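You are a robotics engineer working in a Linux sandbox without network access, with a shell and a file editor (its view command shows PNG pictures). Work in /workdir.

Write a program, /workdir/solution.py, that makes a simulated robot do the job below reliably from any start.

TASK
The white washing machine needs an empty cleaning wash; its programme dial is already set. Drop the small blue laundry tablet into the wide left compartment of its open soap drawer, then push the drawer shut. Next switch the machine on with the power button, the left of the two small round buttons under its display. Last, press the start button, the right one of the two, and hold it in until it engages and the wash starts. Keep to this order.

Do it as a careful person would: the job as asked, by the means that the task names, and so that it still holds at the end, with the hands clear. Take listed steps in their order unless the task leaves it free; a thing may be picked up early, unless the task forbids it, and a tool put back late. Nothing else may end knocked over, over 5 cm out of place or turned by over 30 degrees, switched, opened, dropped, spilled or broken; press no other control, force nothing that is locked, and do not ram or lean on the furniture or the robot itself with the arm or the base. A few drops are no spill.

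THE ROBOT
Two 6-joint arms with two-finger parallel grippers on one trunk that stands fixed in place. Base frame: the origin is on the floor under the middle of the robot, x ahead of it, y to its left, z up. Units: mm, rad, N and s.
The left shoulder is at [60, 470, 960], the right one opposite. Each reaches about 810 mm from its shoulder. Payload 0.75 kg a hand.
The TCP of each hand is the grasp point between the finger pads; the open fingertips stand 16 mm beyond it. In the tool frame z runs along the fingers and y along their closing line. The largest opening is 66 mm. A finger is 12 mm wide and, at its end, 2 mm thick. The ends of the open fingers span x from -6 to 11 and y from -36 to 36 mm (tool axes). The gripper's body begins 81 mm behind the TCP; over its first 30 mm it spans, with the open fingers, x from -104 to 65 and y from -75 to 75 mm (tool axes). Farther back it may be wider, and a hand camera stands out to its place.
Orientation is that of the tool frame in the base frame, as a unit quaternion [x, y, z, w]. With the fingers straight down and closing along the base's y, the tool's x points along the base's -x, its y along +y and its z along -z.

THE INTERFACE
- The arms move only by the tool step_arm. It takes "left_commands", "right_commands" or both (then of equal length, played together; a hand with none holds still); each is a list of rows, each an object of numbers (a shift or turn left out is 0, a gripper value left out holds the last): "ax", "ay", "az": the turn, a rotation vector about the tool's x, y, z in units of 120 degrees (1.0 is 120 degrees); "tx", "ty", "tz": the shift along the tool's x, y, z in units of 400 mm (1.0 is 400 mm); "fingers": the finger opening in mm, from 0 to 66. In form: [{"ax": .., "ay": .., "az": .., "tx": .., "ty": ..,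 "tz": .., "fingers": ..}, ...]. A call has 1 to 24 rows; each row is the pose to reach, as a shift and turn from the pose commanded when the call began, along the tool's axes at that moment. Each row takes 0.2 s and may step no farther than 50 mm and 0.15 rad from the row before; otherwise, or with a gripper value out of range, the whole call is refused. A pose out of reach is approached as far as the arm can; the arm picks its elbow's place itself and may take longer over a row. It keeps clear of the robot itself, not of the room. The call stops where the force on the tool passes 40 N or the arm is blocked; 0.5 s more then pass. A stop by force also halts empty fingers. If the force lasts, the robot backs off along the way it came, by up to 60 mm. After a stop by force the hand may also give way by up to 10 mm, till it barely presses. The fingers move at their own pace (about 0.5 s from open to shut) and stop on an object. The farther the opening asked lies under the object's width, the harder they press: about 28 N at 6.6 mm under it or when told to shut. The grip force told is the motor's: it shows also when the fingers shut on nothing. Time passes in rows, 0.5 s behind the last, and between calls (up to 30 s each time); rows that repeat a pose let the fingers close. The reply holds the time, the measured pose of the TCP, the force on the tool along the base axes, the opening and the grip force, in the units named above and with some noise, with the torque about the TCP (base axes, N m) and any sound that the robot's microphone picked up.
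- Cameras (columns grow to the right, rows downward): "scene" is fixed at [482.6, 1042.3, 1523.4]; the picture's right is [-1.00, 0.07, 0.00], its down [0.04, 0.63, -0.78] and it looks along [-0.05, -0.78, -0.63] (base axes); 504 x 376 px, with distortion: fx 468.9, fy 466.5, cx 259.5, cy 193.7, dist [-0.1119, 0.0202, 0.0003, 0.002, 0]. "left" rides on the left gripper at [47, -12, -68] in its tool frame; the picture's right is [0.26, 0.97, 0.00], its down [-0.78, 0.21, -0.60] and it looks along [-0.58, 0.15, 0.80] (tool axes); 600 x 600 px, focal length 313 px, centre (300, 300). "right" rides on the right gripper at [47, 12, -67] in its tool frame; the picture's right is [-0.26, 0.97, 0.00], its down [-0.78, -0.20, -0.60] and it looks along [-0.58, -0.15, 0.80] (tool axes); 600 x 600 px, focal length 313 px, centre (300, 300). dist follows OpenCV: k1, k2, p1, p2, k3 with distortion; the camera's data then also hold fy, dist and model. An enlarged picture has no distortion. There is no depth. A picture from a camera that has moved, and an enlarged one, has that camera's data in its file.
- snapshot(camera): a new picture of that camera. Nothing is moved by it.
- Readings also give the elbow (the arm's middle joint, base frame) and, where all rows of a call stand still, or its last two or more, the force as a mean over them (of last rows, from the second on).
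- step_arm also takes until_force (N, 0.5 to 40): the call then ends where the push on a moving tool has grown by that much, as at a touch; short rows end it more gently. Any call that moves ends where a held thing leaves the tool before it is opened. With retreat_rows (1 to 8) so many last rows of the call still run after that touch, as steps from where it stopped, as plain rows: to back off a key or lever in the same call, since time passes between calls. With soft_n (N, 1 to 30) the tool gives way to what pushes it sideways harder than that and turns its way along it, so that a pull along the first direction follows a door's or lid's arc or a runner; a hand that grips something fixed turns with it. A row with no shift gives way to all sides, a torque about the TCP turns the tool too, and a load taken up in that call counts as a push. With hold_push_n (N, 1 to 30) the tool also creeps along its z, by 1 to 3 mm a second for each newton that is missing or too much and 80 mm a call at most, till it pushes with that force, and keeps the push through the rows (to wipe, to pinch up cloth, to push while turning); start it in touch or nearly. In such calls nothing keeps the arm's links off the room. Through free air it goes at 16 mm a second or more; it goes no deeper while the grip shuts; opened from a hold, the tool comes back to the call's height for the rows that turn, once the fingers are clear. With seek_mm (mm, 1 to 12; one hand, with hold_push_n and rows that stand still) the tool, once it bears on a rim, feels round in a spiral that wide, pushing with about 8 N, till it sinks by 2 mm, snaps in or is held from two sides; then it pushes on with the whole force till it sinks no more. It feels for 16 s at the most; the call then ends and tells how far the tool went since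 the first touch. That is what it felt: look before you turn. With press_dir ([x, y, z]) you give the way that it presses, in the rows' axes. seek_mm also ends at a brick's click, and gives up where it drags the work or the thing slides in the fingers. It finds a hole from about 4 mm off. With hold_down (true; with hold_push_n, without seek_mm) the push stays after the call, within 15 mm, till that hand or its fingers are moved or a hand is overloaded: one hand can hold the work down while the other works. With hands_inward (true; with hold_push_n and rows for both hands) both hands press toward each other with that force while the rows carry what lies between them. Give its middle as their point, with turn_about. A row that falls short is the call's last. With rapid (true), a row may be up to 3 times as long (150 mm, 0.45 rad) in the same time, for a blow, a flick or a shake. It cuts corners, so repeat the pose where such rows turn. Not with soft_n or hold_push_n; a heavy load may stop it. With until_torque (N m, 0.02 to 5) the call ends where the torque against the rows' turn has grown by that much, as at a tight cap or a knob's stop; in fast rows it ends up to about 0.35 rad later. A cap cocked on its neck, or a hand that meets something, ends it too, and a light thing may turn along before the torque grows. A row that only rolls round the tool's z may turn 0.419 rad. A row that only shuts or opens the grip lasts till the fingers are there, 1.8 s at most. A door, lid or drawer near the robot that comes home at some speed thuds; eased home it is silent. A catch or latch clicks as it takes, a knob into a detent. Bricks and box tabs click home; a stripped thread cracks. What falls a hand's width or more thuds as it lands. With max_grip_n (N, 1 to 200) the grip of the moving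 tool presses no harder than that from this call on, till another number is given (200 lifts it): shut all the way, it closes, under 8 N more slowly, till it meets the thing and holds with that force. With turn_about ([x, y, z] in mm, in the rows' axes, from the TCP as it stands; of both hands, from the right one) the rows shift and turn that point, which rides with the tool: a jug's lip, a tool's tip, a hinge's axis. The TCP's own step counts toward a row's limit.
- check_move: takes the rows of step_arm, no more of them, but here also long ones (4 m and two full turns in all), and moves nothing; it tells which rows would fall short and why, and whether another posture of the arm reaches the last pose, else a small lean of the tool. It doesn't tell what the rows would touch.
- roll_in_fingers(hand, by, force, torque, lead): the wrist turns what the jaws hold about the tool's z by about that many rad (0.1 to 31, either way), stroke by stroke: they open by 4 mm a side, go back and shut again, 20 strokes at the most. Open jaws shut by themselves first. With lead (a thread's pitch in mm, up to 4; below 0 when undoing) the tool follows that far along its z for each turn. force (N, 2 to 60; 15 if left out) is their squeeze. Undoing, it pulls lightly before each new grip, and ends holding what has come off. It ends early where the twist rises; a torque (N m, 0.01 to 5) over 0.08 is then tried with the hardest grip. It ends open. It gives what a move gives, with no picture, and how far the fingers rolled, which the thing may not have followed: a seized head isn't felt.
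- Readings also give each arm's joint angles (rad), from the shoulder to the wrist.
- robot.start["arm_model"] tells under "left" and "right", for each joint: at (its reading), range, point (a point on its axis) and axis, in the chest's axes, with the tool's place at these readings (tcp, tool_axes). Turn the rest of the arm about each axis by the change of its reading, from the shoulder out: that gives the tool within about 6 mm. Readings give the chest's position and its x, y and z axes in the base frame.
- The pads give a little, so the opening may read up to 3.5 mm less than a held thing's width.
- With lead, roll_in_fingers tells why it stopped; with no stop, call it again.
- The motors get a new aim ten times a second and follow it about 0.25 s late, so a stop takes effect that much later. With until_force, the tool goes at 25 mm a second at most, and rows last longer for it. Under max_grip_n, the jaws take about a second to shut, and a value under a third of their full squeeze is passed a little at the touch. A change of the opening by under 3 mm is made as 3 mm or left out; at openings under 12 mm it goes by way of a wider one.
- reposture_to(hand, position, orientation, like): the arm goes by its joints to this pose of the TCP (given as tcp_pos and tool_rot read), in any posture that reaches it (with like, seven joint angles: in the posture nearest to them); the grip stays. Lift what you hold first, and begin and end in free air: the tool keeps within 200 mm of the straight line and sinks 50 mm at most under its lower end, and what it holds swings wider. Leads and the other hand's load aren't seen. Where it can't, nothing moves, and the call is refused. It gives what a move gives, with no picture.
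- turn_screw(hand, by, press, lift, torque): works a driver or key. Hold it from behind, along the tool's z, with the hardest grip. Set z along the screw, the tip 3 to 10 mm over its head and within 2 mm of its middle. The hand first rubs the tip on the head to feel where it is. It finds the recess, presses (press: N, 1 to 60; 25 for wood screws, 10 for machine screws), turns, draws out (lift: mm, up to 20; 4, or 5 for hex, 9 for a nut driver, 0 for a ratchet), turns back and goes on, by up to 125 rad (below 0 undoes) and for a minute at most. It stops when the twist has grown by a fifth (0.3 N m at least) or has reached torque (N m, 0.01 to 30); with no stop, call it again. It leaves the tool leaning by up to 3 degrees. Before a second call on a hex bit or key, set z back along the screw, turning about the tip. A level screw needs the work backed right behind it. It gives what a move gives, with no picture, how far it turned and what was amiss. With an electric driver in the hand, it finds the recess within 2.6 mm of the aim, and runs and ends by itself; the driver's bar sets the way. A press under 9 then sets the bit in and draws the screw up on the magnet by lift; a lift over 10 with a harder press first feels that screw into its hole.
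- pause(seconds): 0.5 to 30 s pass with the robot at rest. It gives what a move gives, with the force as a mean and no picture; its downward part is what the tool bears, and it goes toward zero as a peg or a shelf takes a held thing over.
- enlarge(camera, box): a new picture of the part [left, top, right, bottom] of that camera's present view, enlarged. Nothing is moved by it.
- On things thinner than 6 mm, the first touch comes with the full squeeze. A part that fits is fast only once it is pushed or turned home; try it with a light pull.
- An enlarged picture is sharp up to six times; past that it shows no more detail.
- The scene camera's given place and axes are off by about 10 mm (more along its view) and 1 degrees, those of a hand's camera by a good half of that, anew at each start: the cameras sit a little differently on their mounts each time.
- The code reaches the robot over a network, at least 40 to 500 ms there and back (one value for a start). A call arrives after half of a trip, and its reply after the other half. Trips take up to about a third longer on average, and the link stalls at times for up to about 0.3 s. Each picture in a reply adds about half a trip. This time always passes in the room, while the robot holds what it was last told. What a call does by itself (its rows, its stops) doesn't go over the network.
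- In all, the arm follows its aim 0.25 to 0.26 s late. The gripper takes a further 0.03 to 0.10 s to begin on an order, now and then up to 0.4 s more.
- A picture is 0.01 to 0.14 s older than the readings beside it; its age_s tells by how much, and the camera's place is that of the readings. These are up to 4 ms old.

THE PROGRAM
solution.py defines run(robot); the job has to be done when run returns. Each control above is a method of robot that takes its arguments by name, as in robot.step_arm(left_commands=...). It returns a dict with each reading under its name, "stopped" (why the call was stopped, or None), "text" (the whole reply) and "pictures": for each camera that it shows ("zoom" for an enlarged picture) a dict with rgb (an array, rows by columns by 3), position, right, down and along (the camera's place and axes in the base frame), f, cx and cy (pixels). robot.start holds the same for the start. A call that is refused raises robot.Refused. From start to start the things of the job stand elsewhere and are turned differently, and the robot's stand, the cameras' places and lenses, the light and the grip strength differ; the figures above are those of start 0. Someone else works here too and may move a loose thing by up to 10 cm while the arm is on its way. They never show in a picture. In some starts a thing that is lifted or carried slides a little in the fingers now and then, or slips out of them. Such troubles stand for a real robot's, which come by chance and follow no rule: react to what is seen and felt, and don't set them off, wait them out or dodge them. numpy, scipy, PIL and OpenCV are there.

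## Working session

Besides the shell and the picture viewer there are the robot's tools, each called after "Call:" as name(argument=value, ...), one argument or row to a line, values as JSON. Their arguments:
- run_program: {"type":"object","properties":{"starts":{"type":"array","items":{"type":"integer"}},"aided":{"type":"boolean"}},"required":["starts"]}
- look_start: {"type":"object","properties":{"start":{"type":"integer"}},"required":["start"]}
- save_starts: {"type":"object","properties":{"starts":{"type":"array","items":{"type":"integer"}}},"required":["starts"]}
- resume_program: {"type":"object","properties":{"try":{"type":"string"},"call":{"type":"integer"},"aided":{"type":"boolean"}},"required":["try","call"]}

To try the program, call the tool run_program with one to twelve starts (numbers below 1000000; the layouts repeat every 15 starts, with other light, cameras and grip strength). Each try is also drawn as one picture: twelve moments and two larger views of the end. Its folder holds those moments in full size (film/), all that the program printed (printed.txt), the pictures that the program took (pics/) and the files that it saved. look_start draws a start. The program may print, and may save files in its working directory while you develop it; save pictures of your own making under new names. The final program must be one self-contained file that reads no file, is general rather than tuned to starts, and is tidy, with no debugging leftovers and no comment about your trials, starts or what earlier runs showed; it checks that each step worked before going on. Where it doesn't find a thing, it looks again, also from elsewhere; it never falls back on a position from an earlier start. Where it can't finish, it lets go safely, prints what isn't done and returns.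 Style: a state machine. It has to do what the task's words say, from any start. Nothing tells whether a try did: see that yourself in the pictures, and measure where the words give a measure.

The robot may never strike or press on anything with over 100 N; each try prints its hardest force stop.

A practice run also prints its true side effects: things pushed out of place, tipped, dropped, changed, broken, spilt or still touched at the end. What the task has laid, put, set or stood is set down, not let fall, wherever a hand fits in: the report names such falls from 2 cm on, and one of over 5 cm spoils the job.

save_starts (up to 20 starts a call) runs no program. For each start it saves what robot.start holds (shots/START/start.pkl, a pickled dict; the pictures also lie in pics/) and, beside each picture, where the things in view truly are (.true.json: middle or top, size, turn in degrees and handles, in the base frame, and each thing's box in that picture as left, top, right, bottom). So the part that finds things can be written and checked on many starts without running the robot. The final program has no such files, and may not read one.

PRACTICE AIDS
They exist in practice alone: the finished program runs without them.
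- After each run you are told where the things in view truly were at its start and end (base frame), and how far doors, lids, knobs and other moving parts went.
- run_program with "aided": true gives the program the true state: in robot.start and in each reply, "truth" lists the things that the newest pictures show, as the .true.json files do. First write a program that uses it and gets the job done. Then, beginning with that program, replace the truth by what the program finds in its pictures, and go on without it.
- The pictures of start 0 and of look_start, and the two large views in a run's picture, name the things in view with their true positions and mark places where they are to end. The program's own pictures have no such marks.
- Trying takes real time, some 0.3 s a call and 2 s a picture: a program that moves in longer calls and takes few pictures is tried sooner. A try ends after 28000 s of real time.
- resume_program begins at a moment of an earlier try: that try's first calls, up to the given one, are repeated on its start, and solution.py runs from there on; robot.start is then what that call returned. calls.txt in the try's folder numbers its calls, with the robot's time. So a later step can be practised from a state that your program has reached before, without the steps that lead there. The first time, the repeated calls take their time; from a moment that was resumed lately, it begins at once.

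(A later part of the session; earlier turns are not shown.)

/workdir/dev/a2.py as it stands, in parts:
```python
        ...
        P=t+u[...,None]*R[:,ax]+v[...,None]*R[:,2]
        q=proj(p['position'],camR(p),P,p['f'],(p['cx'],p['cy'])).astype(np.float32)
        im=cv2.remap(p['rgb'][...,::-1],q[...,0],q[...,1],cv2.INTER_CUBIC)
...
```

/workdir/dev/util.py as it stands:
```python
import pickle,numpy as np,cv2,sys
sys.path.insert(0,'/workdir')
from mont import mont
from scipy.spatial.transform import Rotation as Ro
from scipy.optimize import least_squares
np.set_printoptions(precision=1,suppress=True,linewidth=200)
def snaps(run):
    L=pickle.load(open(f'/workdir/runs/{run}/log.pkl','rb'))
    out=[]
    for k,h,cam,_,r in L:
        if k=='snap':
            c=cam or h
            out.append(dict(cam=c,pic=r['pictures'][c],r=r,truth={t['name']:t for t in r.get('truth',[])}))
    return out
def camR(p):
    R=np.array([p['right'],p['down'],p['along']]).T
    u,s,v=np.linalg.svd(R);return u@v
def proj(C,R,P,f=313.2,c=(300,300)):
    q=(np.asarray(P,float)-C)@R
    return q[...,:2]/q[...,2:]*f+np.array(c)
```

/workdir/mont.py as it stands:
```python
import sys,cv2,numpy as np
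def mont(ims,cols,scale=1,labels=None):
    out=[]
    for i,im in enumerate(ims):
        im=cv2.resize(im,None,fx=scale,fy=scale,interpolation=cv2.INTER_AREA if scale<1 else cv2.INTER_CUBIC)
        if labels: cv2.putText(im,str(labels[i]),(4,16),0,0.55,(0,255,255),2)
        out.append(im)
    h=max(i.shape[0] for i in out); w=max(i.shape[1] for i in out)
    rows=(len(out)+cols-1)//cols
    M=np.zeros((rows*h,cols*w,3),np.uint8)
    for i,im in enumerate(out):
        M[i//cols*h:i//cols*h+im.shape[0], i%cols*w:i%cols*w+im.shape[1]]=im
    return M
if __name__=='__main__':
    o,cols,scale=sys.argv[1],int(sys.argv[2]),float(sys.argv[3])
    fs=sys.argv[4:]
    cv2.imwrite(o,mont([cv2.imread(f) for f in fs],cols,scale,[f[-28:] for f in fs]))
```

View /workdir/tmp/m.png

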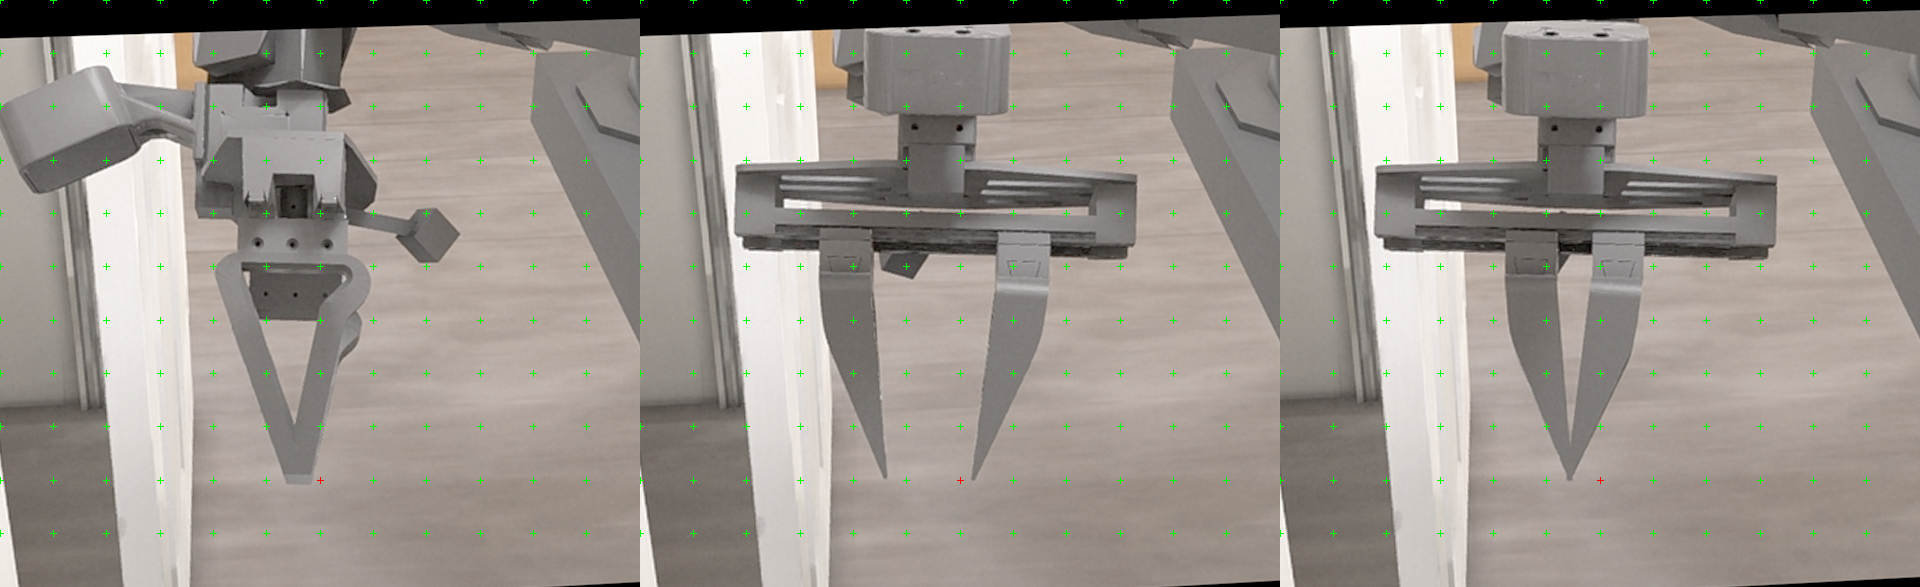

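```bash
cd /workdir/dev; cat > ef.py <<'E'
from util import *
from scipy.ndimage import map_coordinates
PAR=dict(lx0=0,lx1=560,ly=300,lz0=828,lr=6, bx0=8,by=298,bz0=15, px0=-180,px1=-162,py0=80,py1=290,pz0=725,pz1=825,pr=5,
 hx0=-206,hy0=125,hy1=245,hz0=745,hz1=771, tx0=-160,ty0=98,ty1=267,tz0=738,tz1=820,tw=3,d1=139,d2=182,dz=818,
 dx=0,dy0=-281,dy1=-131,dz0=780,dz1=811,fz0=725,fy0=-298,fy1=78,fx=0,br=7.5,bx=-4)
def boxes(m):
    return dict(lid=((m['lx0'],-m['ly'],m['lz0']),(m['lx1'],m['ly'],850),m['lr']),
      body=((m['bx0'],-m['by'],m['bz0']),(m['lx1'],m['by'],m['lz0']),0),
      panel=((m['px0'],m['py0'],m['pz0']),(m['px1'],m['py1'],m['pz1']),m['pr']),
      handle=((m['hx0'],m['hy0'],m['hz0']),(m['px0'],m['hy1'],m['hz1']),0),
      tray=((m['tx0'],m['ty0'],m['tz0']),(m['bx0'],m['ty1'],m['tz1']),0))
def unit(v):return v/np.linalg.norm(v,axis=-1,keepdims=True)
def edges(m,C):
    """name,A,B,radius,out,kind"""
    E=[]
    for n,(lo,hi,r) in boxes(m).items():
        lo=np.array(lo,float)+r;hi=np.array(hi,float)-r
        for a in range(3):
            b,c=(a+1)%3,(a+2)%3
            for sb in (-1,1):
                for sc in (-1,1):
                    A=lo.copy();A[b]=hi[b] if sb>0 else lo[b];A[c]=hi[c] if sc>0 else lo[c];B=A.copy();B[a]=hi[a]
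                    out=np.zeros(3);out[b]=sb;out[c]=sc
                    sil=((C[b]-A[b])*sb>r)!=((C[c]-A[c])*sc>r)
                    nm=n+'_'+'xyz'[a]+'_'+'xyz'[b]+'-+'[sb>0]+'xyz'[c]+'-+'[sc>0]
                    E.append((nm,A,B,r,out,'step',sil))
    for n,y,z in (('rim0',m['ty0']+m['tw']/2,m['tz1']),('rim1',m['d1'],m['dz']),('rim2',m['d2'],m['dz']),('rim3',m['ty1']-m['tw']/2,m['tz1'])):
        E.append((n,np.array([-148,y,z]),np.array([-8,y,z]),0,np.array([0,1.,0]),'ridge',C[2]>z+20))
    x=m['dx'];q=[(x,m['dy0'],m['dz0']),(x,m['dy1'],m['dz0']),(x,m['dy1'],m['dz1']),(x,m['dy0'],m['dz1'])];q=np.array(q,float)
    for i in range(4):E.append((f'disp{i}',q[i],q[(i+1)%4],0,unit(q.mean(0)-(q[i]+q[(i+1)%4])/2),'step',C[0]<-20))
    E.append(('fas_low',np.array([m['fx'],m['fy0'],m['fz0']]),np.array([m['fx'],m['fy1'],m['fz0']]),0,np.array([0,0,-1.]),'step',C[0]<-20))
    for n,y in (('pw',-155),('st',-260)):
        for k in range(12):
            a=k*np.pi/6;o=np.array([0,np.cos(a),np.sin(a)]);t=np.array([0,-o[2],o[1]]);c=np.array([m['bx'],y,760])+o*m['br']
            E.append((f'btn{k}',c-t*1.5,c+t*1.5,0,o,'step',C[0]<-20 and np.linalg.norm(C-c)<260))
    return E
def points(m,C,sel):
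    """sel: (edge index, fraction)"""
    E=edges(m,C);i,fr=sel
    A=np.array([e[1] for e in E])[i];B=np.array([e[2] for e in E])[i];r=np.array([e[3] for e in E])[i];out=np.array([e[4] for e in E])[i]
    P=A+(B-A)*fr[:,None];t=unit(B-A);n=unit(np.cross(P-C,t));n*=np.sign((n*out).sum(1))[:,None]
    return P+n*r[:,None],t,n
def hidden(m,C,P):
    h=np.zeros(len(P),bool);d=P-C;L=np.linalg.norm(d,axis=1)
    for n,(lo,hi,r) in boxes(m).items():
        lo=np.array(lo)+1+r*.35;hi=np.array(hi)-1-r*.35
        if n=='tray':hi[2]-=4
        a=(lo-C)/d;b=(hi-C)/d;t0=np.minimum(a,b).max(1);t1=np.maximum(a,b).min(1)
        h|=(t0<t1)&(t0>0)&(t0<1-4/L)
    return h
class V:
    def __init__(s,pic,O,hand=True):
        s.pic=pic;s.rgb=pic['rgb'];g=cv2.GaussianBlur(s.rgb.astype(np.float32).mean(2),(0,0),0.8);s.g=np.log(g+25)
        s.C0=pic['position']-O;s.R0=camR(pic);s.C=s.C0.copy();s.R=s.R0.copy();s.f=pic['f'];s.c=(pic['cx']-.5,pic['cy']-.5)
        s.mask=np.zeros(g.shape,bool)
    def pr(s,P,C=None,R=None):return proj(s.C if C is None else C,s.R if R is None else R,P,s.f,s.c)
def fingermask(rgb):
    g=cv2.GaussianBlur(rgb.max(2).astype(np.float32),(0,0),1.2);return g
def select(m,v,step=5,skip=()):
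    E=edges(m,v.C);I=[];F=[]
    for i,e in enumerate(E):
        if not e[6] or any(e[0].startswith(k) for k in skip):continue
        L=np.linalg.norm(e[2]-e[1]);d=max(80,np.linalg.norm((e[1]+e[2])/2-v.C));n=max(1,int(L/d*v.f/step))
        I+=[i]*n;F+=list((np.arange(n)+.5)/n)
    I=np.array(I);F=np.array(F);P,t,n=points(m,v.C,(I,F));u=v.pr(P);h,w=v.g.shape
    ok=((P-v.C)@v.R[:,2]>30)&(u[:,0]>6)&(u[:,0]<w-7)&(u[:,1]>6)&(u[:,1]<h-7)&~hidden(m,v.C,P)
    ok[ok]&=~v.mask[u[ok,1].astype(int),u[ok,0].astype(int)]
    return (I[ok],F[ok]),E
def match(m,v,rad,skip=(),thr=0.012):
    sel,E=select(m,v,skip=skip);P,t,n=points(m,v.C,sel);u=v.pr(P);tt=unit(v.pr(P+t)-u);nn=np.c_[-tt[:,1],tt[:,0]];nn*=np.sign(((v.pr(P+n)-u)*nn).sum(1))[:,None]
    k=np.arange(-rad-8,rad+8.1,.5);prof=0
    for a in (-2,0,2):
        q=u[:,None]+nn[:,None]*k[None,:,None]+a*tt[:,None];prof=prof+map_coordinates(v.g,[q[...,1],q[...,0]],order=1,mode='nearest')/3
    ridge=np.array([E[i][5]=='ridge' for i in sel[0]]);w=np.clip(np.round(2*(1.5*v.f/((P-v.C)@v.R[:,2])+1.5)),4,15).astype(int)
    j=np.arange(16,len(k)-16);r=np.arange(len(u))[:,None]
    st=(prof[:,j-2]-prof[:,j+2])/2
    c=(prof[:,j]+prof[r,j-w[:,None]//3]+prof[r,j+w[:,None]//3])/3
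    a,b=prof[r,j-w[:,None]],prof[r,j+w[:,None]];rg=(c-np.maximum(a,b)*.75-np.minimum(a,b)*.25)
    resp=np.where(ridge[:,None],rg,st)
    pk=np.zeros_like(resp);mid=resp[:,1:-1];pk[:,1:-1]=np.where((mid>=resp[:,:-2])&(mid>resp[:,2:])&(mid>thr),np.sqrt(np.abs(mid)),0)
    b=(pk*np.exp(-.5*(k[j]/rad)**2*2)).argmax(1);r=r[:,0];ok=pk[r,b]>0;b=np.clip(b,1,len(j)-2)
    y0,y1,y2=resp[r,b-1],resp[r,b],resp[r,b+1];off=k[j][b]+.5*np.clip(.5*(y0-y2)/np.minimum(y0-2*y1+y2,-1e-9),-.5,.5)
    q=u+nn*off[:,None]
    return dict(sel=sel,q=q,nn=nn,ok=ok,off=off,u=u,names=np.array([E[i][0] for i in sel[0]]),amp=y1)
def fit(m,v,rads=(12,8,5,3,3),skip=(),sp=15,sr=3):
    for rad in rads:
        M=match(m,v,rad,skip);ok=M['ok'];P,_,_=points(m,v.C,M['sel']);P=P[ok];q=M['q'][ok];nn=M['nn'][ok]
        x0=np.r_[v.C-v.C0,np.degrees(Ro.from_matrix(v.R@v.R0.T).as_rotvec())]
        def f(x):return np.r_[((v.pr(P,v.C0+x[:3],Ro.from_rotvec(np.radians(x[3:])).as_matrix()@v.R0)-q)*nn).sum(1),x[:3]/sp*.7,x[3:]/sr*.7]
        x=least_squares(f,x0,loss='cauchy',f_scale=max(.8,rad/4)).x;v.C=v.C0+x[:3];v.R=Ro.from_rotvec(np.radians(x[3:])).as_matrix()@v.R0
    M=match(m,v,3,skip);v.x=x;v.inl=(M['ok']&(np.abs(M['off'])<1.5)).sum();v.n=len(M['ok']);return M
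def draw(m,v,k=1.5,skip=()):
    M=match(m,v,3,skip);im=cv2.resize(v.rgb[...,::-1],None,fx=k,fy=k,interpolation=cv2.INTER_CUBIC).copy()
    for u,ok,o in zip(M['u'],M['ok'],M['off']):
        cv2.circle(im,tuple(np.round((u+.5)*k-.5).astype(int)),1,(0,220,0) if ok and abs(o)<1.5 else (0,0,255),-1)
    return im
E
cat > a3.py <<'E'
from ef import *
S=snaps('004_start6');O=np.array([586,-25,0.])
init={1:(0.4,-12,11.7,-1.2,-.6,3.4),3:(-3,-10.1,10.4,-1.2,-1,3),8:(-9.7,-1.4,9.8,-1.6,-1.1,3.1),11:(-17.8,-10.4,19.1,-2,-.6,3.6),17:(-4,14,-1.3,1.8,-.8,4.3),21:(-13.2,12.5,.8,0,3.2,5.3)}
ims=[]
for i,x in init.items():
    v=V(S[i]['pic'],O);v.C=v.C0+x[:3];v.R=Ro.from_rotvec(np.radians(x[3:])).as_matrix()@v.R0
    fit(PAR,v,(8,5,3));print(i,v.x,v.inl,v.n);ims.append(draw(PAR,v,1.1))
cv2.imwrite('/workdir/tmp/m.png',mont(ims,3,1,list(init)))
E
python3 a3.py
```

```text
1 [-10.4 -12.    4.3  -1.5  -2.4   3.6] 352 564
3 [-12.8 -15.1   5.1  -0.4  -3.1   3.3] 391 619
8 [-12.8  -4.6   8.   -1.1  -1.6   3. ] 489 898
11 [-12.6 -14.2   7.2  -2.2  -1.6   3.3] 365 663
17 [-11.9  19.3  -7.2   1.3  -1.6   5.2] 254 421
21 [-14.1  10.7  13.7  -0.2   6.9   5.6] 263 494
```

View /workdir/tmp/m.png

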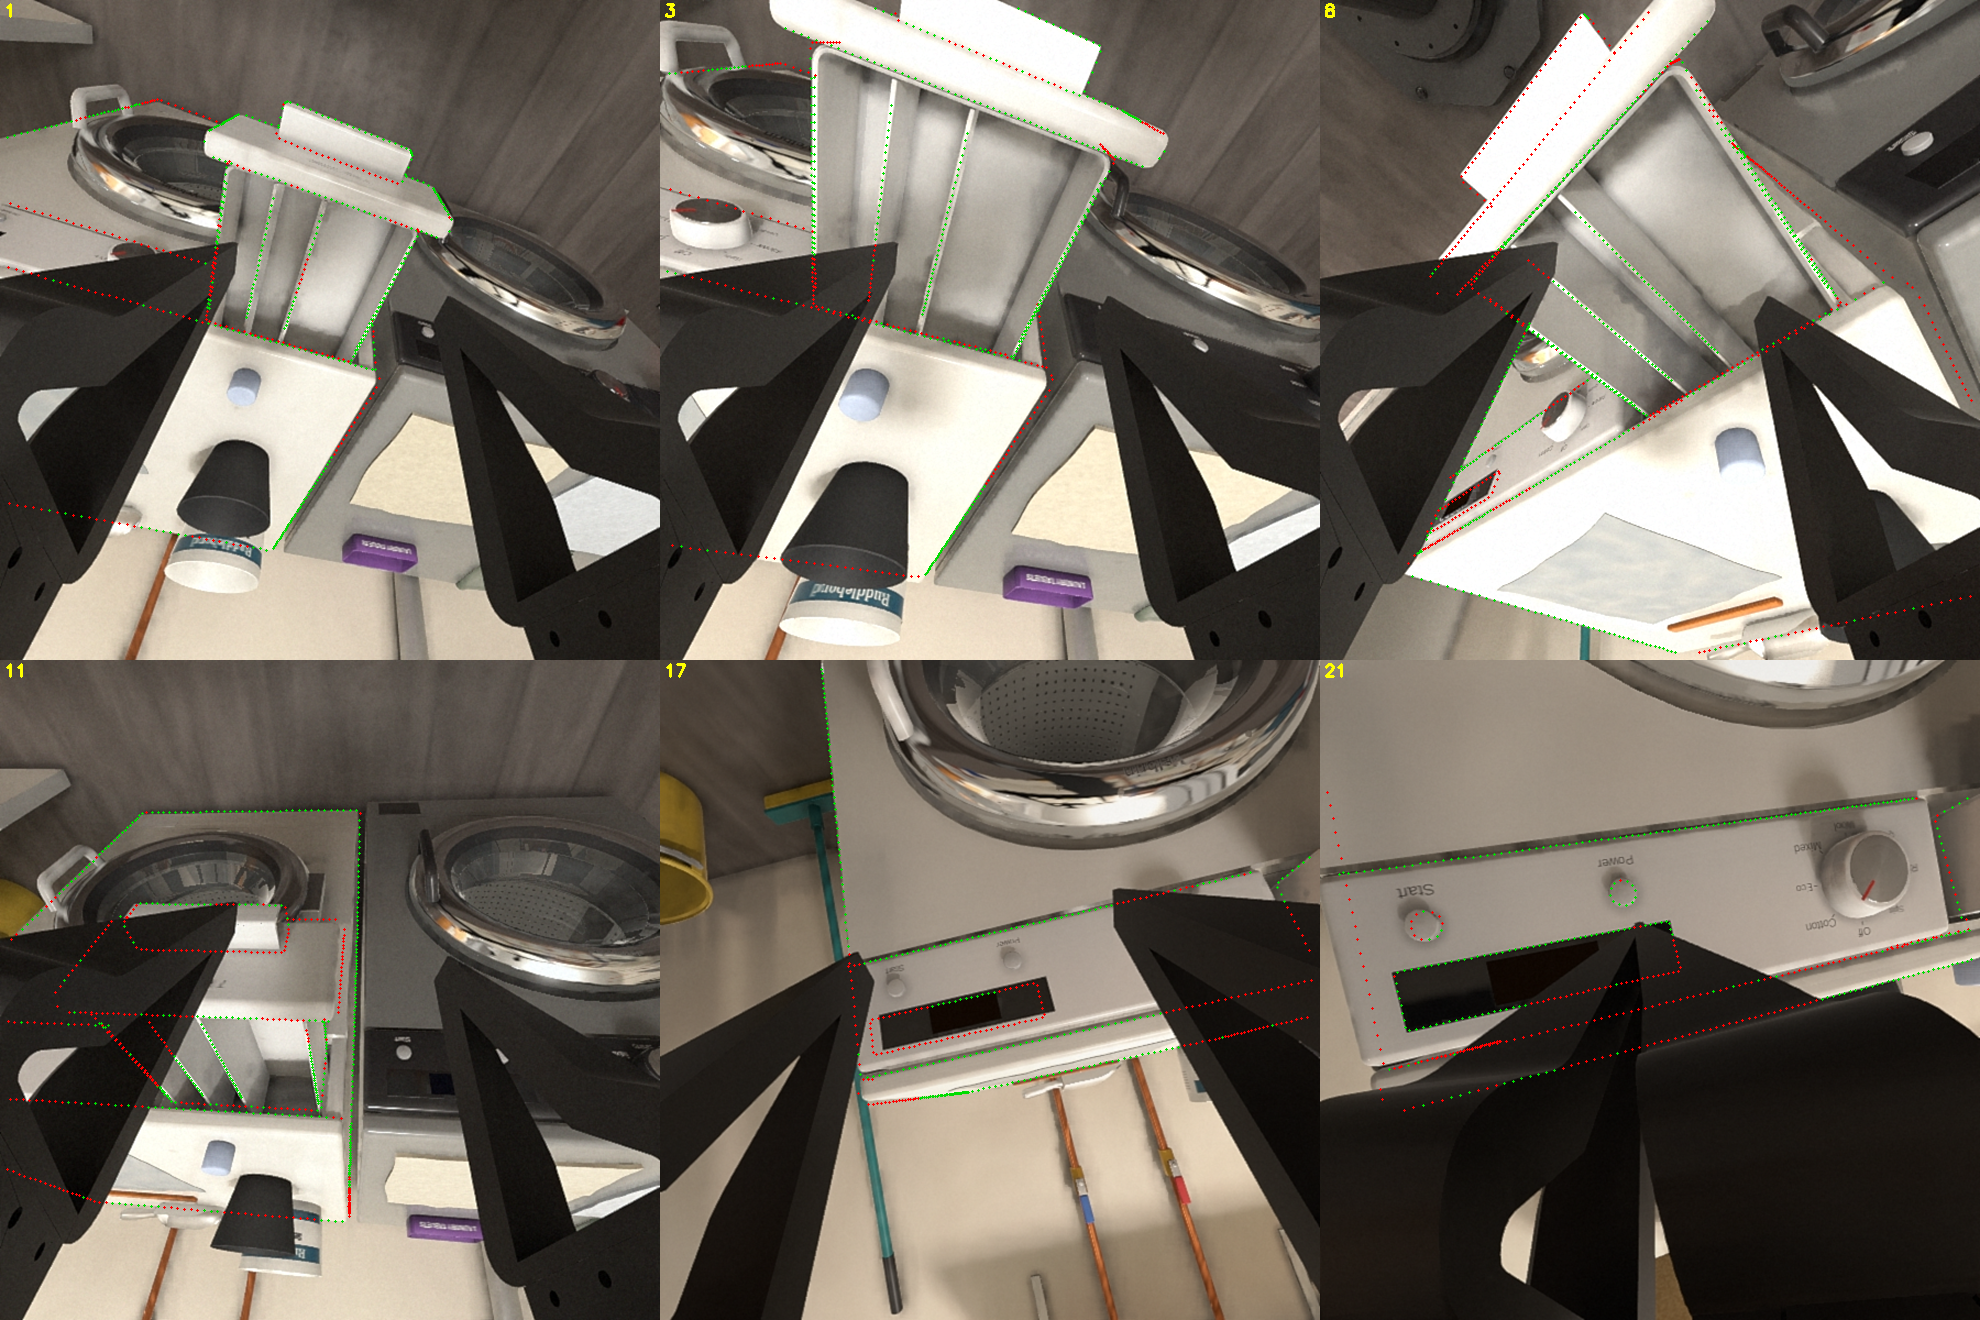

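```bash
cd /workdir/dev; cat > a4.py <<'E'
from util import *
np.set_printoptions(precision=4)
for run in ('004_start6','004_start2'):
  L=pickle.load(open(f'/workdir/runs/{run}/log.pkl','rb'))
  for i,e in enumerate(L):
    if e[0]=='snap' and e[2] is None and i%6<2:
        h=e[1];p=e[4]['pictures'][h];d=L[i-1][4];R=Ro.from_quat(d[h+'_tool_rot']).as_matrix();t=np.array(d[h+'_tcp_pos'])
        print(h,R.T@(p['position']-t),R.T@p['right'],R.T@p['along'],d[h+'_tool_rot'])
E
python3 a4.py
```

```text
left [ 47.6968 -10.9169 -67.3643] [0.2588 0.9659 0.0027] [-0.5802  0.1532  0.8   ] [0.001, 1.0, 0.005, -0.009]
left [ 47.9532 -11.7936 -66.9201] [ 0.2587  0.966  -0.0026] [-0.5771  0.1567  0.8015] [0.002, 1.0, -0.003, 0.003]
left [ 48.4    -11.8652 -67.4239] [ 0.2574  0.9663 -0.0017] [-0.5765  0.155   0.8023] [0.0, 1.0, 0.001, 0.0]
left [ 47.3405 -11.8833 -67.9328] [0.2604 0.9655 0.0002] [-0.5779  0.1557  0.8011] [-0.493, 0.87, -0.001, 0.0]
left [ 48.5912 -12.7888 -66.9005] [ 0.2547  0.9671 -0.0028] [-0.5776  0.1544  0.8016] [0.169, 0.97, -0.029, 0.175]
right [ 48.491   12.3561 -66.5039] [-0.2479  0.9688 -0.0043] [-0.581  -0.1452  0.8008] [0.003, 0.95, 0.012, 0.312]
right [ 48.388   12.5163 -68.1402] [-0.2559  0.9667 -0.0033] [-0.5781 -0.1503  0.802 ] [-0.001, 0.906, -0.004, 0.424]
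right [ 47.4312  13.8915 -68.0591] [-0.2547  0.967  -0.0045] [-0.5785 -0.1487  0.802 ] [-0.396, 0.852, 0.142, 0.311]
left [ 46.9793 -12.2302 -67.1064] [0.2577 0.9662 0.0009] [-0.5774  0.1534  0.802 ] [0.0, 1.0, 0.002, -0.008]
left [ 47.2331 -12.9661 -66.4543] [ 0.2561  0.9667 -0.0004] [-0.5774  0.1533  0.8019] [0.0, 1.0, -0.002, -0.001]
left [ 47.3054 -12.8605 -67.3156] [0.2579 0.9661 0.0003] [-0.5779  0.1541  0.8014] [0.001, 1.0, 0.001, 0.002]
left [ 47.6977 -13.6871 -67.6908] [ 0.2588  0.9659 -0.0001] [-0.576   0.1543  0.8028] [-0.493, 0.87, -0.001, -0.002]
left [ 47.2505 -13.5033 -65.6749] [0.2514 0.9679 0.0003] [-0.5789  0.1501  0.8015] [0.164, 0.971, -0.026, 0.173]
right [ 47.4327  12.5666 -66.433 ] [-0.2511  0.9679 -0.0028] [-0.5815 -0.1486  0.7998] [0.006, 0.95, 0.014, 0.313]
right [ 47.3814  12.9615 -66.9843] [-0.2563  0.9666 -0.0011] [-0.5779 -0.1523  0.8017] [-0.001, 0.906, -0.001, 0.424]
right [ 47.0904  12.5061 -67.5505] [-0.2582  0.9661 -0.0026] [-0.5758 -0.1517  0.8034] [-0.394, 0.849, 0.15, 0.32]
```

Call:
save_starts(
  starts=[20,21,22,23,24,25,26,27,28,29,30,31,32,33,34,35,36,37,38,39],
)

```text
shots/20: start.pkl, pics/000_scene.true.json, pics/000_right.true.json, pics/000_left.true.json
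shots/21: start.pkl, pics/000_scene.true.json, pics/000_right.true.json, pics/000_left.true.json
shots/22: start.pkl, pics/000_scene.true.json, pics/000_right.true.json, pics/000_left.true.json
shots/23: start.pkl, pics/000_scene.true.json, pics/000_right.true.json, pics/000_left.true.json
shots/24: start.pkl, pics/000_scene.true.json, pics/000_right.true.json, pics/000_left.true.json
shots/25: start.pkl, pics/000_scene.true.json, pics/000_right.true.json, pics/000_left.true.json
shots/26: start.pkl, pics/000_scene.true.json, pics/000_right.true.json, pics/000_left.true.json
shots/27: start.pkl, pics/000_scene.true.json, pics/000_right.true.json, pics/000_left.true.json
shots/28: start.pkl, pics/000_scene.true.json, pics/000_right.true.json, pics/000_left.true.json
shots/29: start.pkl, pics/000_scene.true.json, pics/000_right.true.json, pics/000_left.true.json
shots/30: start.pkl, pics/000_scene.true.json, pics/000_right.true.json, pics/000_left.true.json
shots/31: start.pkl, pics/000_scene.true.json, pics/000_right.true.json, pics/000_left.true.json
shots/32: start.pkl, pics/000_scene.true.json, pics/000_right.true.json, pics/000_left.true.json
shots/33: start.pkl, pics/000_scene.true.json, pics/000_right.true.json, pics/000_left.true.json
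shots/34: start.pkl, pics/000_scene.true.json, pics/000_right.true.json, pics/000_left.true.json
shots/35: start.pkl, pics/000_scene.true.json, pics/000_right.true.json, pics/000_left.true.json
shots/36: start.pkl, pics/000_scene.true.json, pics/000_right.true.json, pics/000_left.true.json
shots/37: start.pkl, pics/000_scene.true.json, pics/000_right.true.json, pics/000_left.true.json
shots/38: start.pkl, pics/000_scene.true.json, pics/000_right.true.json, pics/000_left.true.json
shots/39: start.pkl, pics/000_scene.true.json, pics/000_right.true.json, pics/000_left.true.json
```

Call:
save_starts(
  starts=[40,41,42,43,44,45,46,47,48,49,50,51,52,53,54,55,56,57,58,59],
)

```text
shots/40: start.pkl, pics/000_scene.true.json, pics/000_right.true.json, pics/000_left.true.json
shots/41: start.pkl, pics/000_scene.true.json, pics/000_right.true.json, pics/000_left.true.json
shots/42: start.pkl, pics/000_scene.true.json, pics/000_right.true.json, pics/000_left.true.json
shots/43: start.pkl, pics/000_scene.true.json, pics/000_right.true.json, pics/000_left.true.json
shots/44: start.pkl, pics/000_scene.true.json, pics/000_right.true.json, pics/000_left.true.json
shots/45: start.pkl, pics/000_scene.true.json, pics/000_right.true.json, pics/000_left.true.json
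shots/46: start.pkl, pics/000_scene.true.json, pics/000_right.true.json, pics/000_left.true.json
shots/47: start.pkl, pics/000_scene.true.json, pics/000_right.true.json, pics/000_left.true.json
shots/48: start.pkl, pics/000_scene.true.json, pics/000_right.true.json, pics/000_left.true.json
shots/49: start.pkl, pics/000_scene.true.json, pics/000_right.true.json, pics/000_left.true.json
shots/50: start.pkl, pics/000_scene.true.json, pics/000_right.true.json, pics/000_left.true.json
shots/51: start.pkl, pics/000_scene.true.json, pics/000_right.true.json, pics/000_left.true.json
shots/52: start.pkl, pics/000_scene.true.json, pics/000_right.true.json, pics/000_left.true.json
shots/53: start.pkl, pics/000_scene.true.json, pics/000_right.true.json, pics/000_left.true.json
shots/54: start.pkl, pics/000_scene.true.json, pics/000_right.true.json, pics/000_left.true.json
shots/55: start.pkl, pics/000_scene.true.json, pics/000_right.true.json, pics/000_left.true.json
shots/56: start.pkl, pics/000_scene.true.json, pics/000_right.true.json, pics/000_left.true.json
shots/57: start.pkl, pics/000_scene.true.json, pics/000_right.true.json, pics/000_left.true.json
shots/58: start.pkl, pics/000_scene.true.json, pics/000_right.true.json, pics/000_left.true.json
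shots/59: start.pkl, pics/000_scene.true.json, pics/000_right.true.json, pics/000_left.true.json
```

```bash
cd /workdir/dev; cat > fing.py <<'E'
from ef import *
FP=dict(x0=-2.5,x1=7.5,e0=0,t0=1.5,zt=16,xa=-24,ea=3.5,xb=14.5,eb=14)
def mount(h):
    s=-1 if h=='left' else 1;a=np.radians(15)
    r=np.array([-s*np.sin(a),np.cos(a),0]);al=unit(np.array([-.5775,-s*.1547,.8016]));d=np.cross(al,r)
    return np.array([47.6,s*12.6,-67.4]),np.array([r,d,al]).T
def fedges(m,op):
    E=[]
    for s in (-1,1):
        y=op/2+m['e0']
        a=np.array([m['x0'],s*y,m['zt']]);b=np.array([m['x1'],s*y,m['zt']]);c=np.array([m['x1'],s*(y+m['t0']),m['zt']])
        E.append((a,np.array([m['xa'],s*(y+m['ea']),-45]),np.array([-1,-s*.2,0]),0.03,.9,24))
        E.append((a,b,np.array([0,0,1.]),.15,.85,8))
        E.append((c,np.array([m['xb'],s*(y+m['eb']),-15]),np.array([1,s*.2,0]),.06,.95,24))
    return E
def fpoints(m,op):
    P=[];T=[];O=[]
    for A,B,o,f0,f1,n in fedges(m,op):
        fr=np.linspace(f0,f1,n);P.append(A+(B-A)*fr[:,None]);T.append(np.tile(unit(B-A),(n,1)));O.append(np.tile(o,(n,1)))
    return np.vstack(P),np.vstack(T),np.vstack(O)
class FV:
    def __init__(s,rgb,h,op):
        s.rgb=rgb;s.h=h;s.op=op;s.C0,s.R0=mount(h);s.x=np.zeros(6);s.g=np.log(cv2.GaussianBlur(rgb.astype(np.float32).mean(2),(0,0),0.8)+25)
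    def pr(s,P,x=None):
        x=s.x if x is None else x
        return proj(s.C0+x[:3],Ro.from_rotvec(np.radians(x[3:])).as_matrix()@s.R0,P,313.2,(299.5,299.5))
    def nrm(s,m):
        P,T,O=fpoints(m,s.op);u=s.pr(P);tt=unit(s.pr(P+T)-u);nn=np.c_[-tt[:,1],tt[:,0]];nn*=np.sign(((s.pr(P+O)-u)*nn).sum(1))[:,None];return P,u,tt,nn
    def search(s,m):
        s.x=np.zeros(6);P,u,tt,nn=s.nrm(m);b=cv2.GaussianBlur(np.minimum(s.g,np.log(110)),(0,0),3);gy,gx=np.gradient(b)
        k=np.arange(-18,18.1,1.5);D=np.stack(np.meshgrid(k,k,k),-1).reshape(-1,3)
        q=proj((s.C0+D)[:,None],s.R0,P[None],313.2,(299.5,299.5));i=np.clip(q.round().astype(int),0,599)
        sc=np.clip(gx[i[...,1],i[...,0]]*nn[:,0]+gy[i[...,1],i[...,0]]*nn[:,1],-.02,.04).mean(1)
        s.x[:3]=D[sc.argmax()];return sc.max()
    def match(s,m,rad):
        P,u,tt,nn=s.nrm(m);k=np.arange(-rad-1,rad+1.1,.25);prof=0
        lin=np.exp(s.g)
        for a in (-2,0,2):
            q=u[:,None]+nn[:,None]*k[None,:,None]+a*tt[:,None];prof=prof+map_coordinates(lin,[q[...,1],q[...,0]],order=1,mode='nearest')/3
        r=prof[:,8:]-prof[:,:-8];b=r.argmax(1);ok=(r.max(1)>4)&(b>0)&(b<r.shape[1]-1)&(u>3).all(1)&(u<596).all(1)
        s.off=k[4:-4][b];s.q=u+nn*s.off[:,None];s.nn=nn;s.ok=ok;s.u=u
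    def res(s,m,x):
        P,_,_=fpoints(m,s.op);return (((s.pr(P,x)-s.q)*s.nn).sum(1))[s.ok]
    def fit(s,m):
        for rad in (10,6,4,3):
            s.match(m,rad);s.x=least_squares(lambda x:np.r_[s.res(m,x),x[:3]/6,x[3:]/.6*2],s.x,loss='cauchy',f_scale=max(1,rad/4)).x
        s.match(m,3)
    def draw(s,k=1):
        im=(255*(s.rgb[...,::-1]/255.)**.6).astype(np.uint8).copy()
        for u,ok,o in zip(s.u,s.ok,s.off):cv2.circle(im,tuple(np.round(u).astype(int)),1,(0,220,0) if ok and abs(o)<1 else (0,0,255),-1)
        return im
if __name__=='__main__':
    Vs=[]
    for st in range(0,40):
        d=pickle.load(open(f'/workdir/shots/{st}/start.pkl','rb'))
        for h in ('left','right'):
            v=FV(d['pictures'][h]['rgb'],h,66);v.st=st;v.sc=v.search(FP);v.fit(FP);Vs.append(v)
    keys=['x0','x1','t0','xa','ea','xb','eb','zt']
    from scipy.sparse import lil_matrix
    for it in range(3):
        def f(z):
            m=dict(FP);m.update(zip(keys,z));o=len(keys)
            return np.concatenate([np.r_[v.res(m,z[o+6*i:o+6*i+6])*.5,z[o+6*i:o+6*i+3]/5,z[o+6*i+3:o+6*i+6]/.6] for i,v in enumerate(Vs)])
        z0=np.r_[[FP[k] for k in keys],np.concatenate([v.x for v in Vs])];J=lil_matrix((len(f(z0)),len(z0)));r=0
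        for i,v in enumerate(Vs):
            n=v.ok.sum()+6;J[r:r+n,:len(keys)]=1;J[r:r+n,len(keys)+6*i:len(keys)+6*i+6]=1;r+=n
        z=least_squares(f,z0,jac_sparsity=J,loss='soft_l1',max_nfev=25).x;FP.update(zip(keys,z));print({k:round(float(v),2) for k,v in FP.items()})
        for i,v in enumerate(Vs):v.x=z[len(keys)+6*i:][:6].copy();v.search(FP);v.fit(FP)
    for v in Vs:print(v.st,v.h,v.x,(v.ok&(abs(v.off)<1)).sum(),len(v.ok),round(float(v.sc),3))
    X=np.array([v.x for v in Vs]);print(X.mean(0),X.std(0))
    cv2.imwrite('/workdir/tmp/m.png',mont([v.draw() for v in Vs[:9]],3,1))
E
time python3 fing.py
```

```text
{'x0': -2.12, 'x1': 7.56, 'e0': 0.0, 't0': 2.17, 'zt': 10.63, 'xa': -19.87, 'ea': 4.26, 'xb': 14.5, 'eb': 9.74}
{'x0': -2.09, 'x1': 7.76, 'e0': 0.0, 't0': 2.06, 'zt': 16.74, 'xa': -23.32, 'ea': 5.71, 'xb': 15.07, 'eb': 14.0}
{'x0': -2.16, 'x1': 7.71, 'e0': 0.0, 't0': 2.07, 'zt': 17.05, 'xa': -23.64, 'ea': 5.83, 'xb': 14.51, 'eb': 15.1}
0 left [ 3.  -6.5 -6.4  0.1  0.   0.4] 105 112 0.03
0 right [11.4 -1.8 -8.7  0.   0.3  0.3] 109 112 0.032
1 left [-1.  -4.6 -2.1 -0.1 -0.2  0.6] 105 112 0.033
1 right [-2.6  2.4  2.6 -0.2 -0.1  0.8] 107 112 0.03
2 left [-4.8 -2.6 -6.4 -0.6 -0.1  0.1] 96 112 0.028
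2 right [-7.8 -0.6  6.8  0.5 -0.  -0.1] 106 112 0.031
3 left [ 1.1  0.4 -0.6 -0.3 -0.1  0.2] 101 112 0.028
3 right [-7.8 -3.5  4.   0.5 -0.1  0.6] 103 112 0.029
4 left [ 5.5 -3.2 -6.  -0.6  0.1  0.2] 101 112 0.03
4 right [ 7.2 -0.5 -4.7  0.2  0.1  0.2] 111 112 0.032
5 left [ 2.4 -6.2 -6.2  0.2  0.6 -0.3] 99 112 0.032
5 right [  5.6   1.4 -12.2   0.6  -0.1   0.1] 107 112 0.031
6 left [ 5.4 -4.3 -9.8  0.5 -0.1 -0.1] 105 112 0.031
6 right [-3.5 -1.4  4.9 -0.7 -0.1 -0.6] 109 112 0.033
7 left [ 5.9 -0.5 -0.5  0.  -0.2 -0.1] 99 112 0.032
7 right [-9.   4.   2.1  0.  -0.4  1.2] 89 112 0.025
8 left [-5.2  1.5 -4.4 -0.3 -0.1  0.4] 87 112 0.024
8 right [ 1.8 -1.1  0.5  0.1 -0.6 -0.2] 110 112 0.037
9 left [-0.6  1.8 12.2  0.2  0.  -0.5] 102 112 0.029
9 right [ 1.3  2.8 -6.7 -0.3  0.1 -0. ] 111 112 0.03
10 left [ 1.2  1.   7.3  0.1 -0.1  0. ] 102 112 0.031
10 right [-2.3 -2.   3.9  0.1  0.1 -0.1] 102 112 0.03
11 left [-3.4  1.3  7.7  0.2 -0.1 -0.1] 93 112 0.024
11 right [-1.3 -3.8 -4.2 -0.4 -0.5  0.1] 102 112 0.029
12 left [ 8.1 -5.  -9.8  0.1 -0.  -0. ] 104 112 0.029
12 right [-3.4 -2.  11.5 -0.4 -0.4 -1.3] 87 112 0.029
13 left [-2.1  1.7  3.9  1.   0.   0. ] 93 112 0.026
13 right [ 1.5  3.4 -2.3 -0.   0.1 -0. ] 109 112 0.032
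14 left [ 9.4 -1.7 -9.1  0.   0.   0.3] 104 112 0.029
14 right [-11.2  -3.4   4.7   0.2   0.    0.2] 92 112 0.026
15 left [ 0.9  0.8 -3.2 -0.2  0.  -0. ] 93 112 0.025
15 right [-3.   2.3  4.7  0.3  0.5 -0.2] 104 112 0.027
16 left [ 7.9  2.  -6.1 -0.1 -0.9  0.4] 95 112 0.028
16 right [ 5.2  2.2 -7.1 -0.1  0.4 -0.2] 112 112 0.035
17 left [ 0.8 -4.5 -5.1  0.1  0.1  0.2] 102 112 0.028
17 right [-0.4  1.8  1.6  0.1 -0.   0.4] 110 112 0.033
18 left [-0.2  3.7 -2.2 -0.5  0.   0.7] 99 112 0.026
18 right [-5.2 -2.   4.3 -0.2 -0.2  0.3] 109 112 0.032
19 left [-0.5 -1.2 -3.8  0.1 -0.1  0.1] 101 112 0.028
19 right [-12.   -1.5   5.    1.    0.1   0.5] 106 112 0.028
20 left [ 3.4 -7.1 -1.4 -0.5  0.   0.2] 101 112 0.031
20 right [ 3.6 -3.3  0.9  0.3  0.4 -0. ] 106 112 0.03
21 left [-8.2  2.5  7.1  0.   0.3  0.4] 105 112 0.027
21 right [-0.5 -1.4 -0.5  0.1  0.5 -0.5] 109 112 0.033
22 left [-0.3  4.2  1.7  0.2  0.2  0.3] 101 112 0.029
22 right [ 2.6  2.2 -0.4  0.1 -0.2 -0.1] 106 112 0.029
23 left [-4.5 -1.8  5.7  0.5  0.  -0.6] 101 112 0.025
23 right [ 2.6  0.2 -8.5  0.2  0.4 -0.2] 106 112 0.032
24 left [ 3.6 -2.2  5.3 -0.  -0.2  0.4] 108 112 0.031
24 right [  5.5   2.  -10.5  -0.3   0.5   0.3] 109 112 0.033
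25 left [-2.6  4.6  5.5  0.1 -0.1  0.3] 108 112 0.031
25 right [ 0.4  2.4  1.1  0.  -0.1 -0. ] 110 112 0.033
26 left [-5.2 -3.3 -2.9  0.  -0.3  1.2] 96 112 0.023
26 right [-0.9  3.5 -1.2  0.  -0.1 -0.3] 110 112 0.032
27 left [-3.5 -0.6 -2.   0.8 -0.2  0.1] 84 112 0.025
27 right [ 2.1 -1.   3.7  0.3 -0.4 -0.9] 111 112 0.029
28 left [ 1.2  1.8  0.2  0.1 -0.2 -0.4] 97 112 0.029
28 right [-1.2  2.9 -6.2  0.2  0.3 -0.1] 108 112 0.031
29 left [-4.9  0.3 -0.9 -0.3  0.   0.2] 102 112 0.028
29 right [-0.9 -1.3  3.  -0.1  0.1 -0.2] 106 112 0.03
30 left [ 6.9 -1.8  6.1  1.3  0.5  2.3] 95 112 0.028
30 right [-0.1  4.9  3.1 -0.1 -0.1  0.3] 110 112 0.034
31 left [-10.6   1.5  11.4   0.1  -0.6   0.1] 102 112 0.029
31 right [ 1.6  0.8 -0.9  0.5  0.4  0.3] 109 112 0.033
32 left [-6.7  1.9 19.3 -0.1  0.3 -0.1] 76 112 0.021
32 right [ 2.   1.8 -3.5 -0.2  0.1  0.3] 107 112 0.034
33 left [ 0.4  2.2  1.  -0.5  0.  -0.2] 93 112 0.026
33 right [ 6.4  5.1 -1.2 -0.7  0.1 -0. ] 109 112 0.031
34 left [-6.  -1.4  4.9  0.5  0.1  0.2] 97 112 0.025
34 right [ 0.8 -1.6  1.6  0.2  0.3 -1. ] 107 112 0.028
35 left [-1.7  3.6 -1.1  0.2  0.3 -0.2] 97 112 0.032
35 right [ 2.   1.   4.4  0.1 -0.1 -0.5] 109 112 0.032
36 left [ 1.5 -1.5  2.8 -0.   0.  -0.3] 103 112 0.026
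36 right [ 2.  -3.3  5.9 -0.3 -0.7  0.5] 108 112 0.033
37 left [-0.5 -1.7  0.3  0.2 -0.1  0.1] 90 112 0.028
37 right [-1.   4.5 -5.6  0.1  0.6  0. ] 97 112 0.023
38 left [ 3.5 -0.9 -2.2 -0.3  0.1  0.1] 99 112 0.032
38 right [ 0.4  0.9 -9.7  0.2 -0.2  0.2] 101 112 0.032
39 left [-1.5  3.8  1.1  0.7 -0.1  0.1] 96 112 0.031
39 right [ 1.1 -1.1  1.   0.4  0.1 -0.4] 109 112 0.032
[-0.1 -0.1 -0.   0.1 -0.   0.1] [4.7 2.8 5.8 0.4 0.3 0.5]
real	1m20.740s
user	1m15.619s
sys	0m4.960s
```

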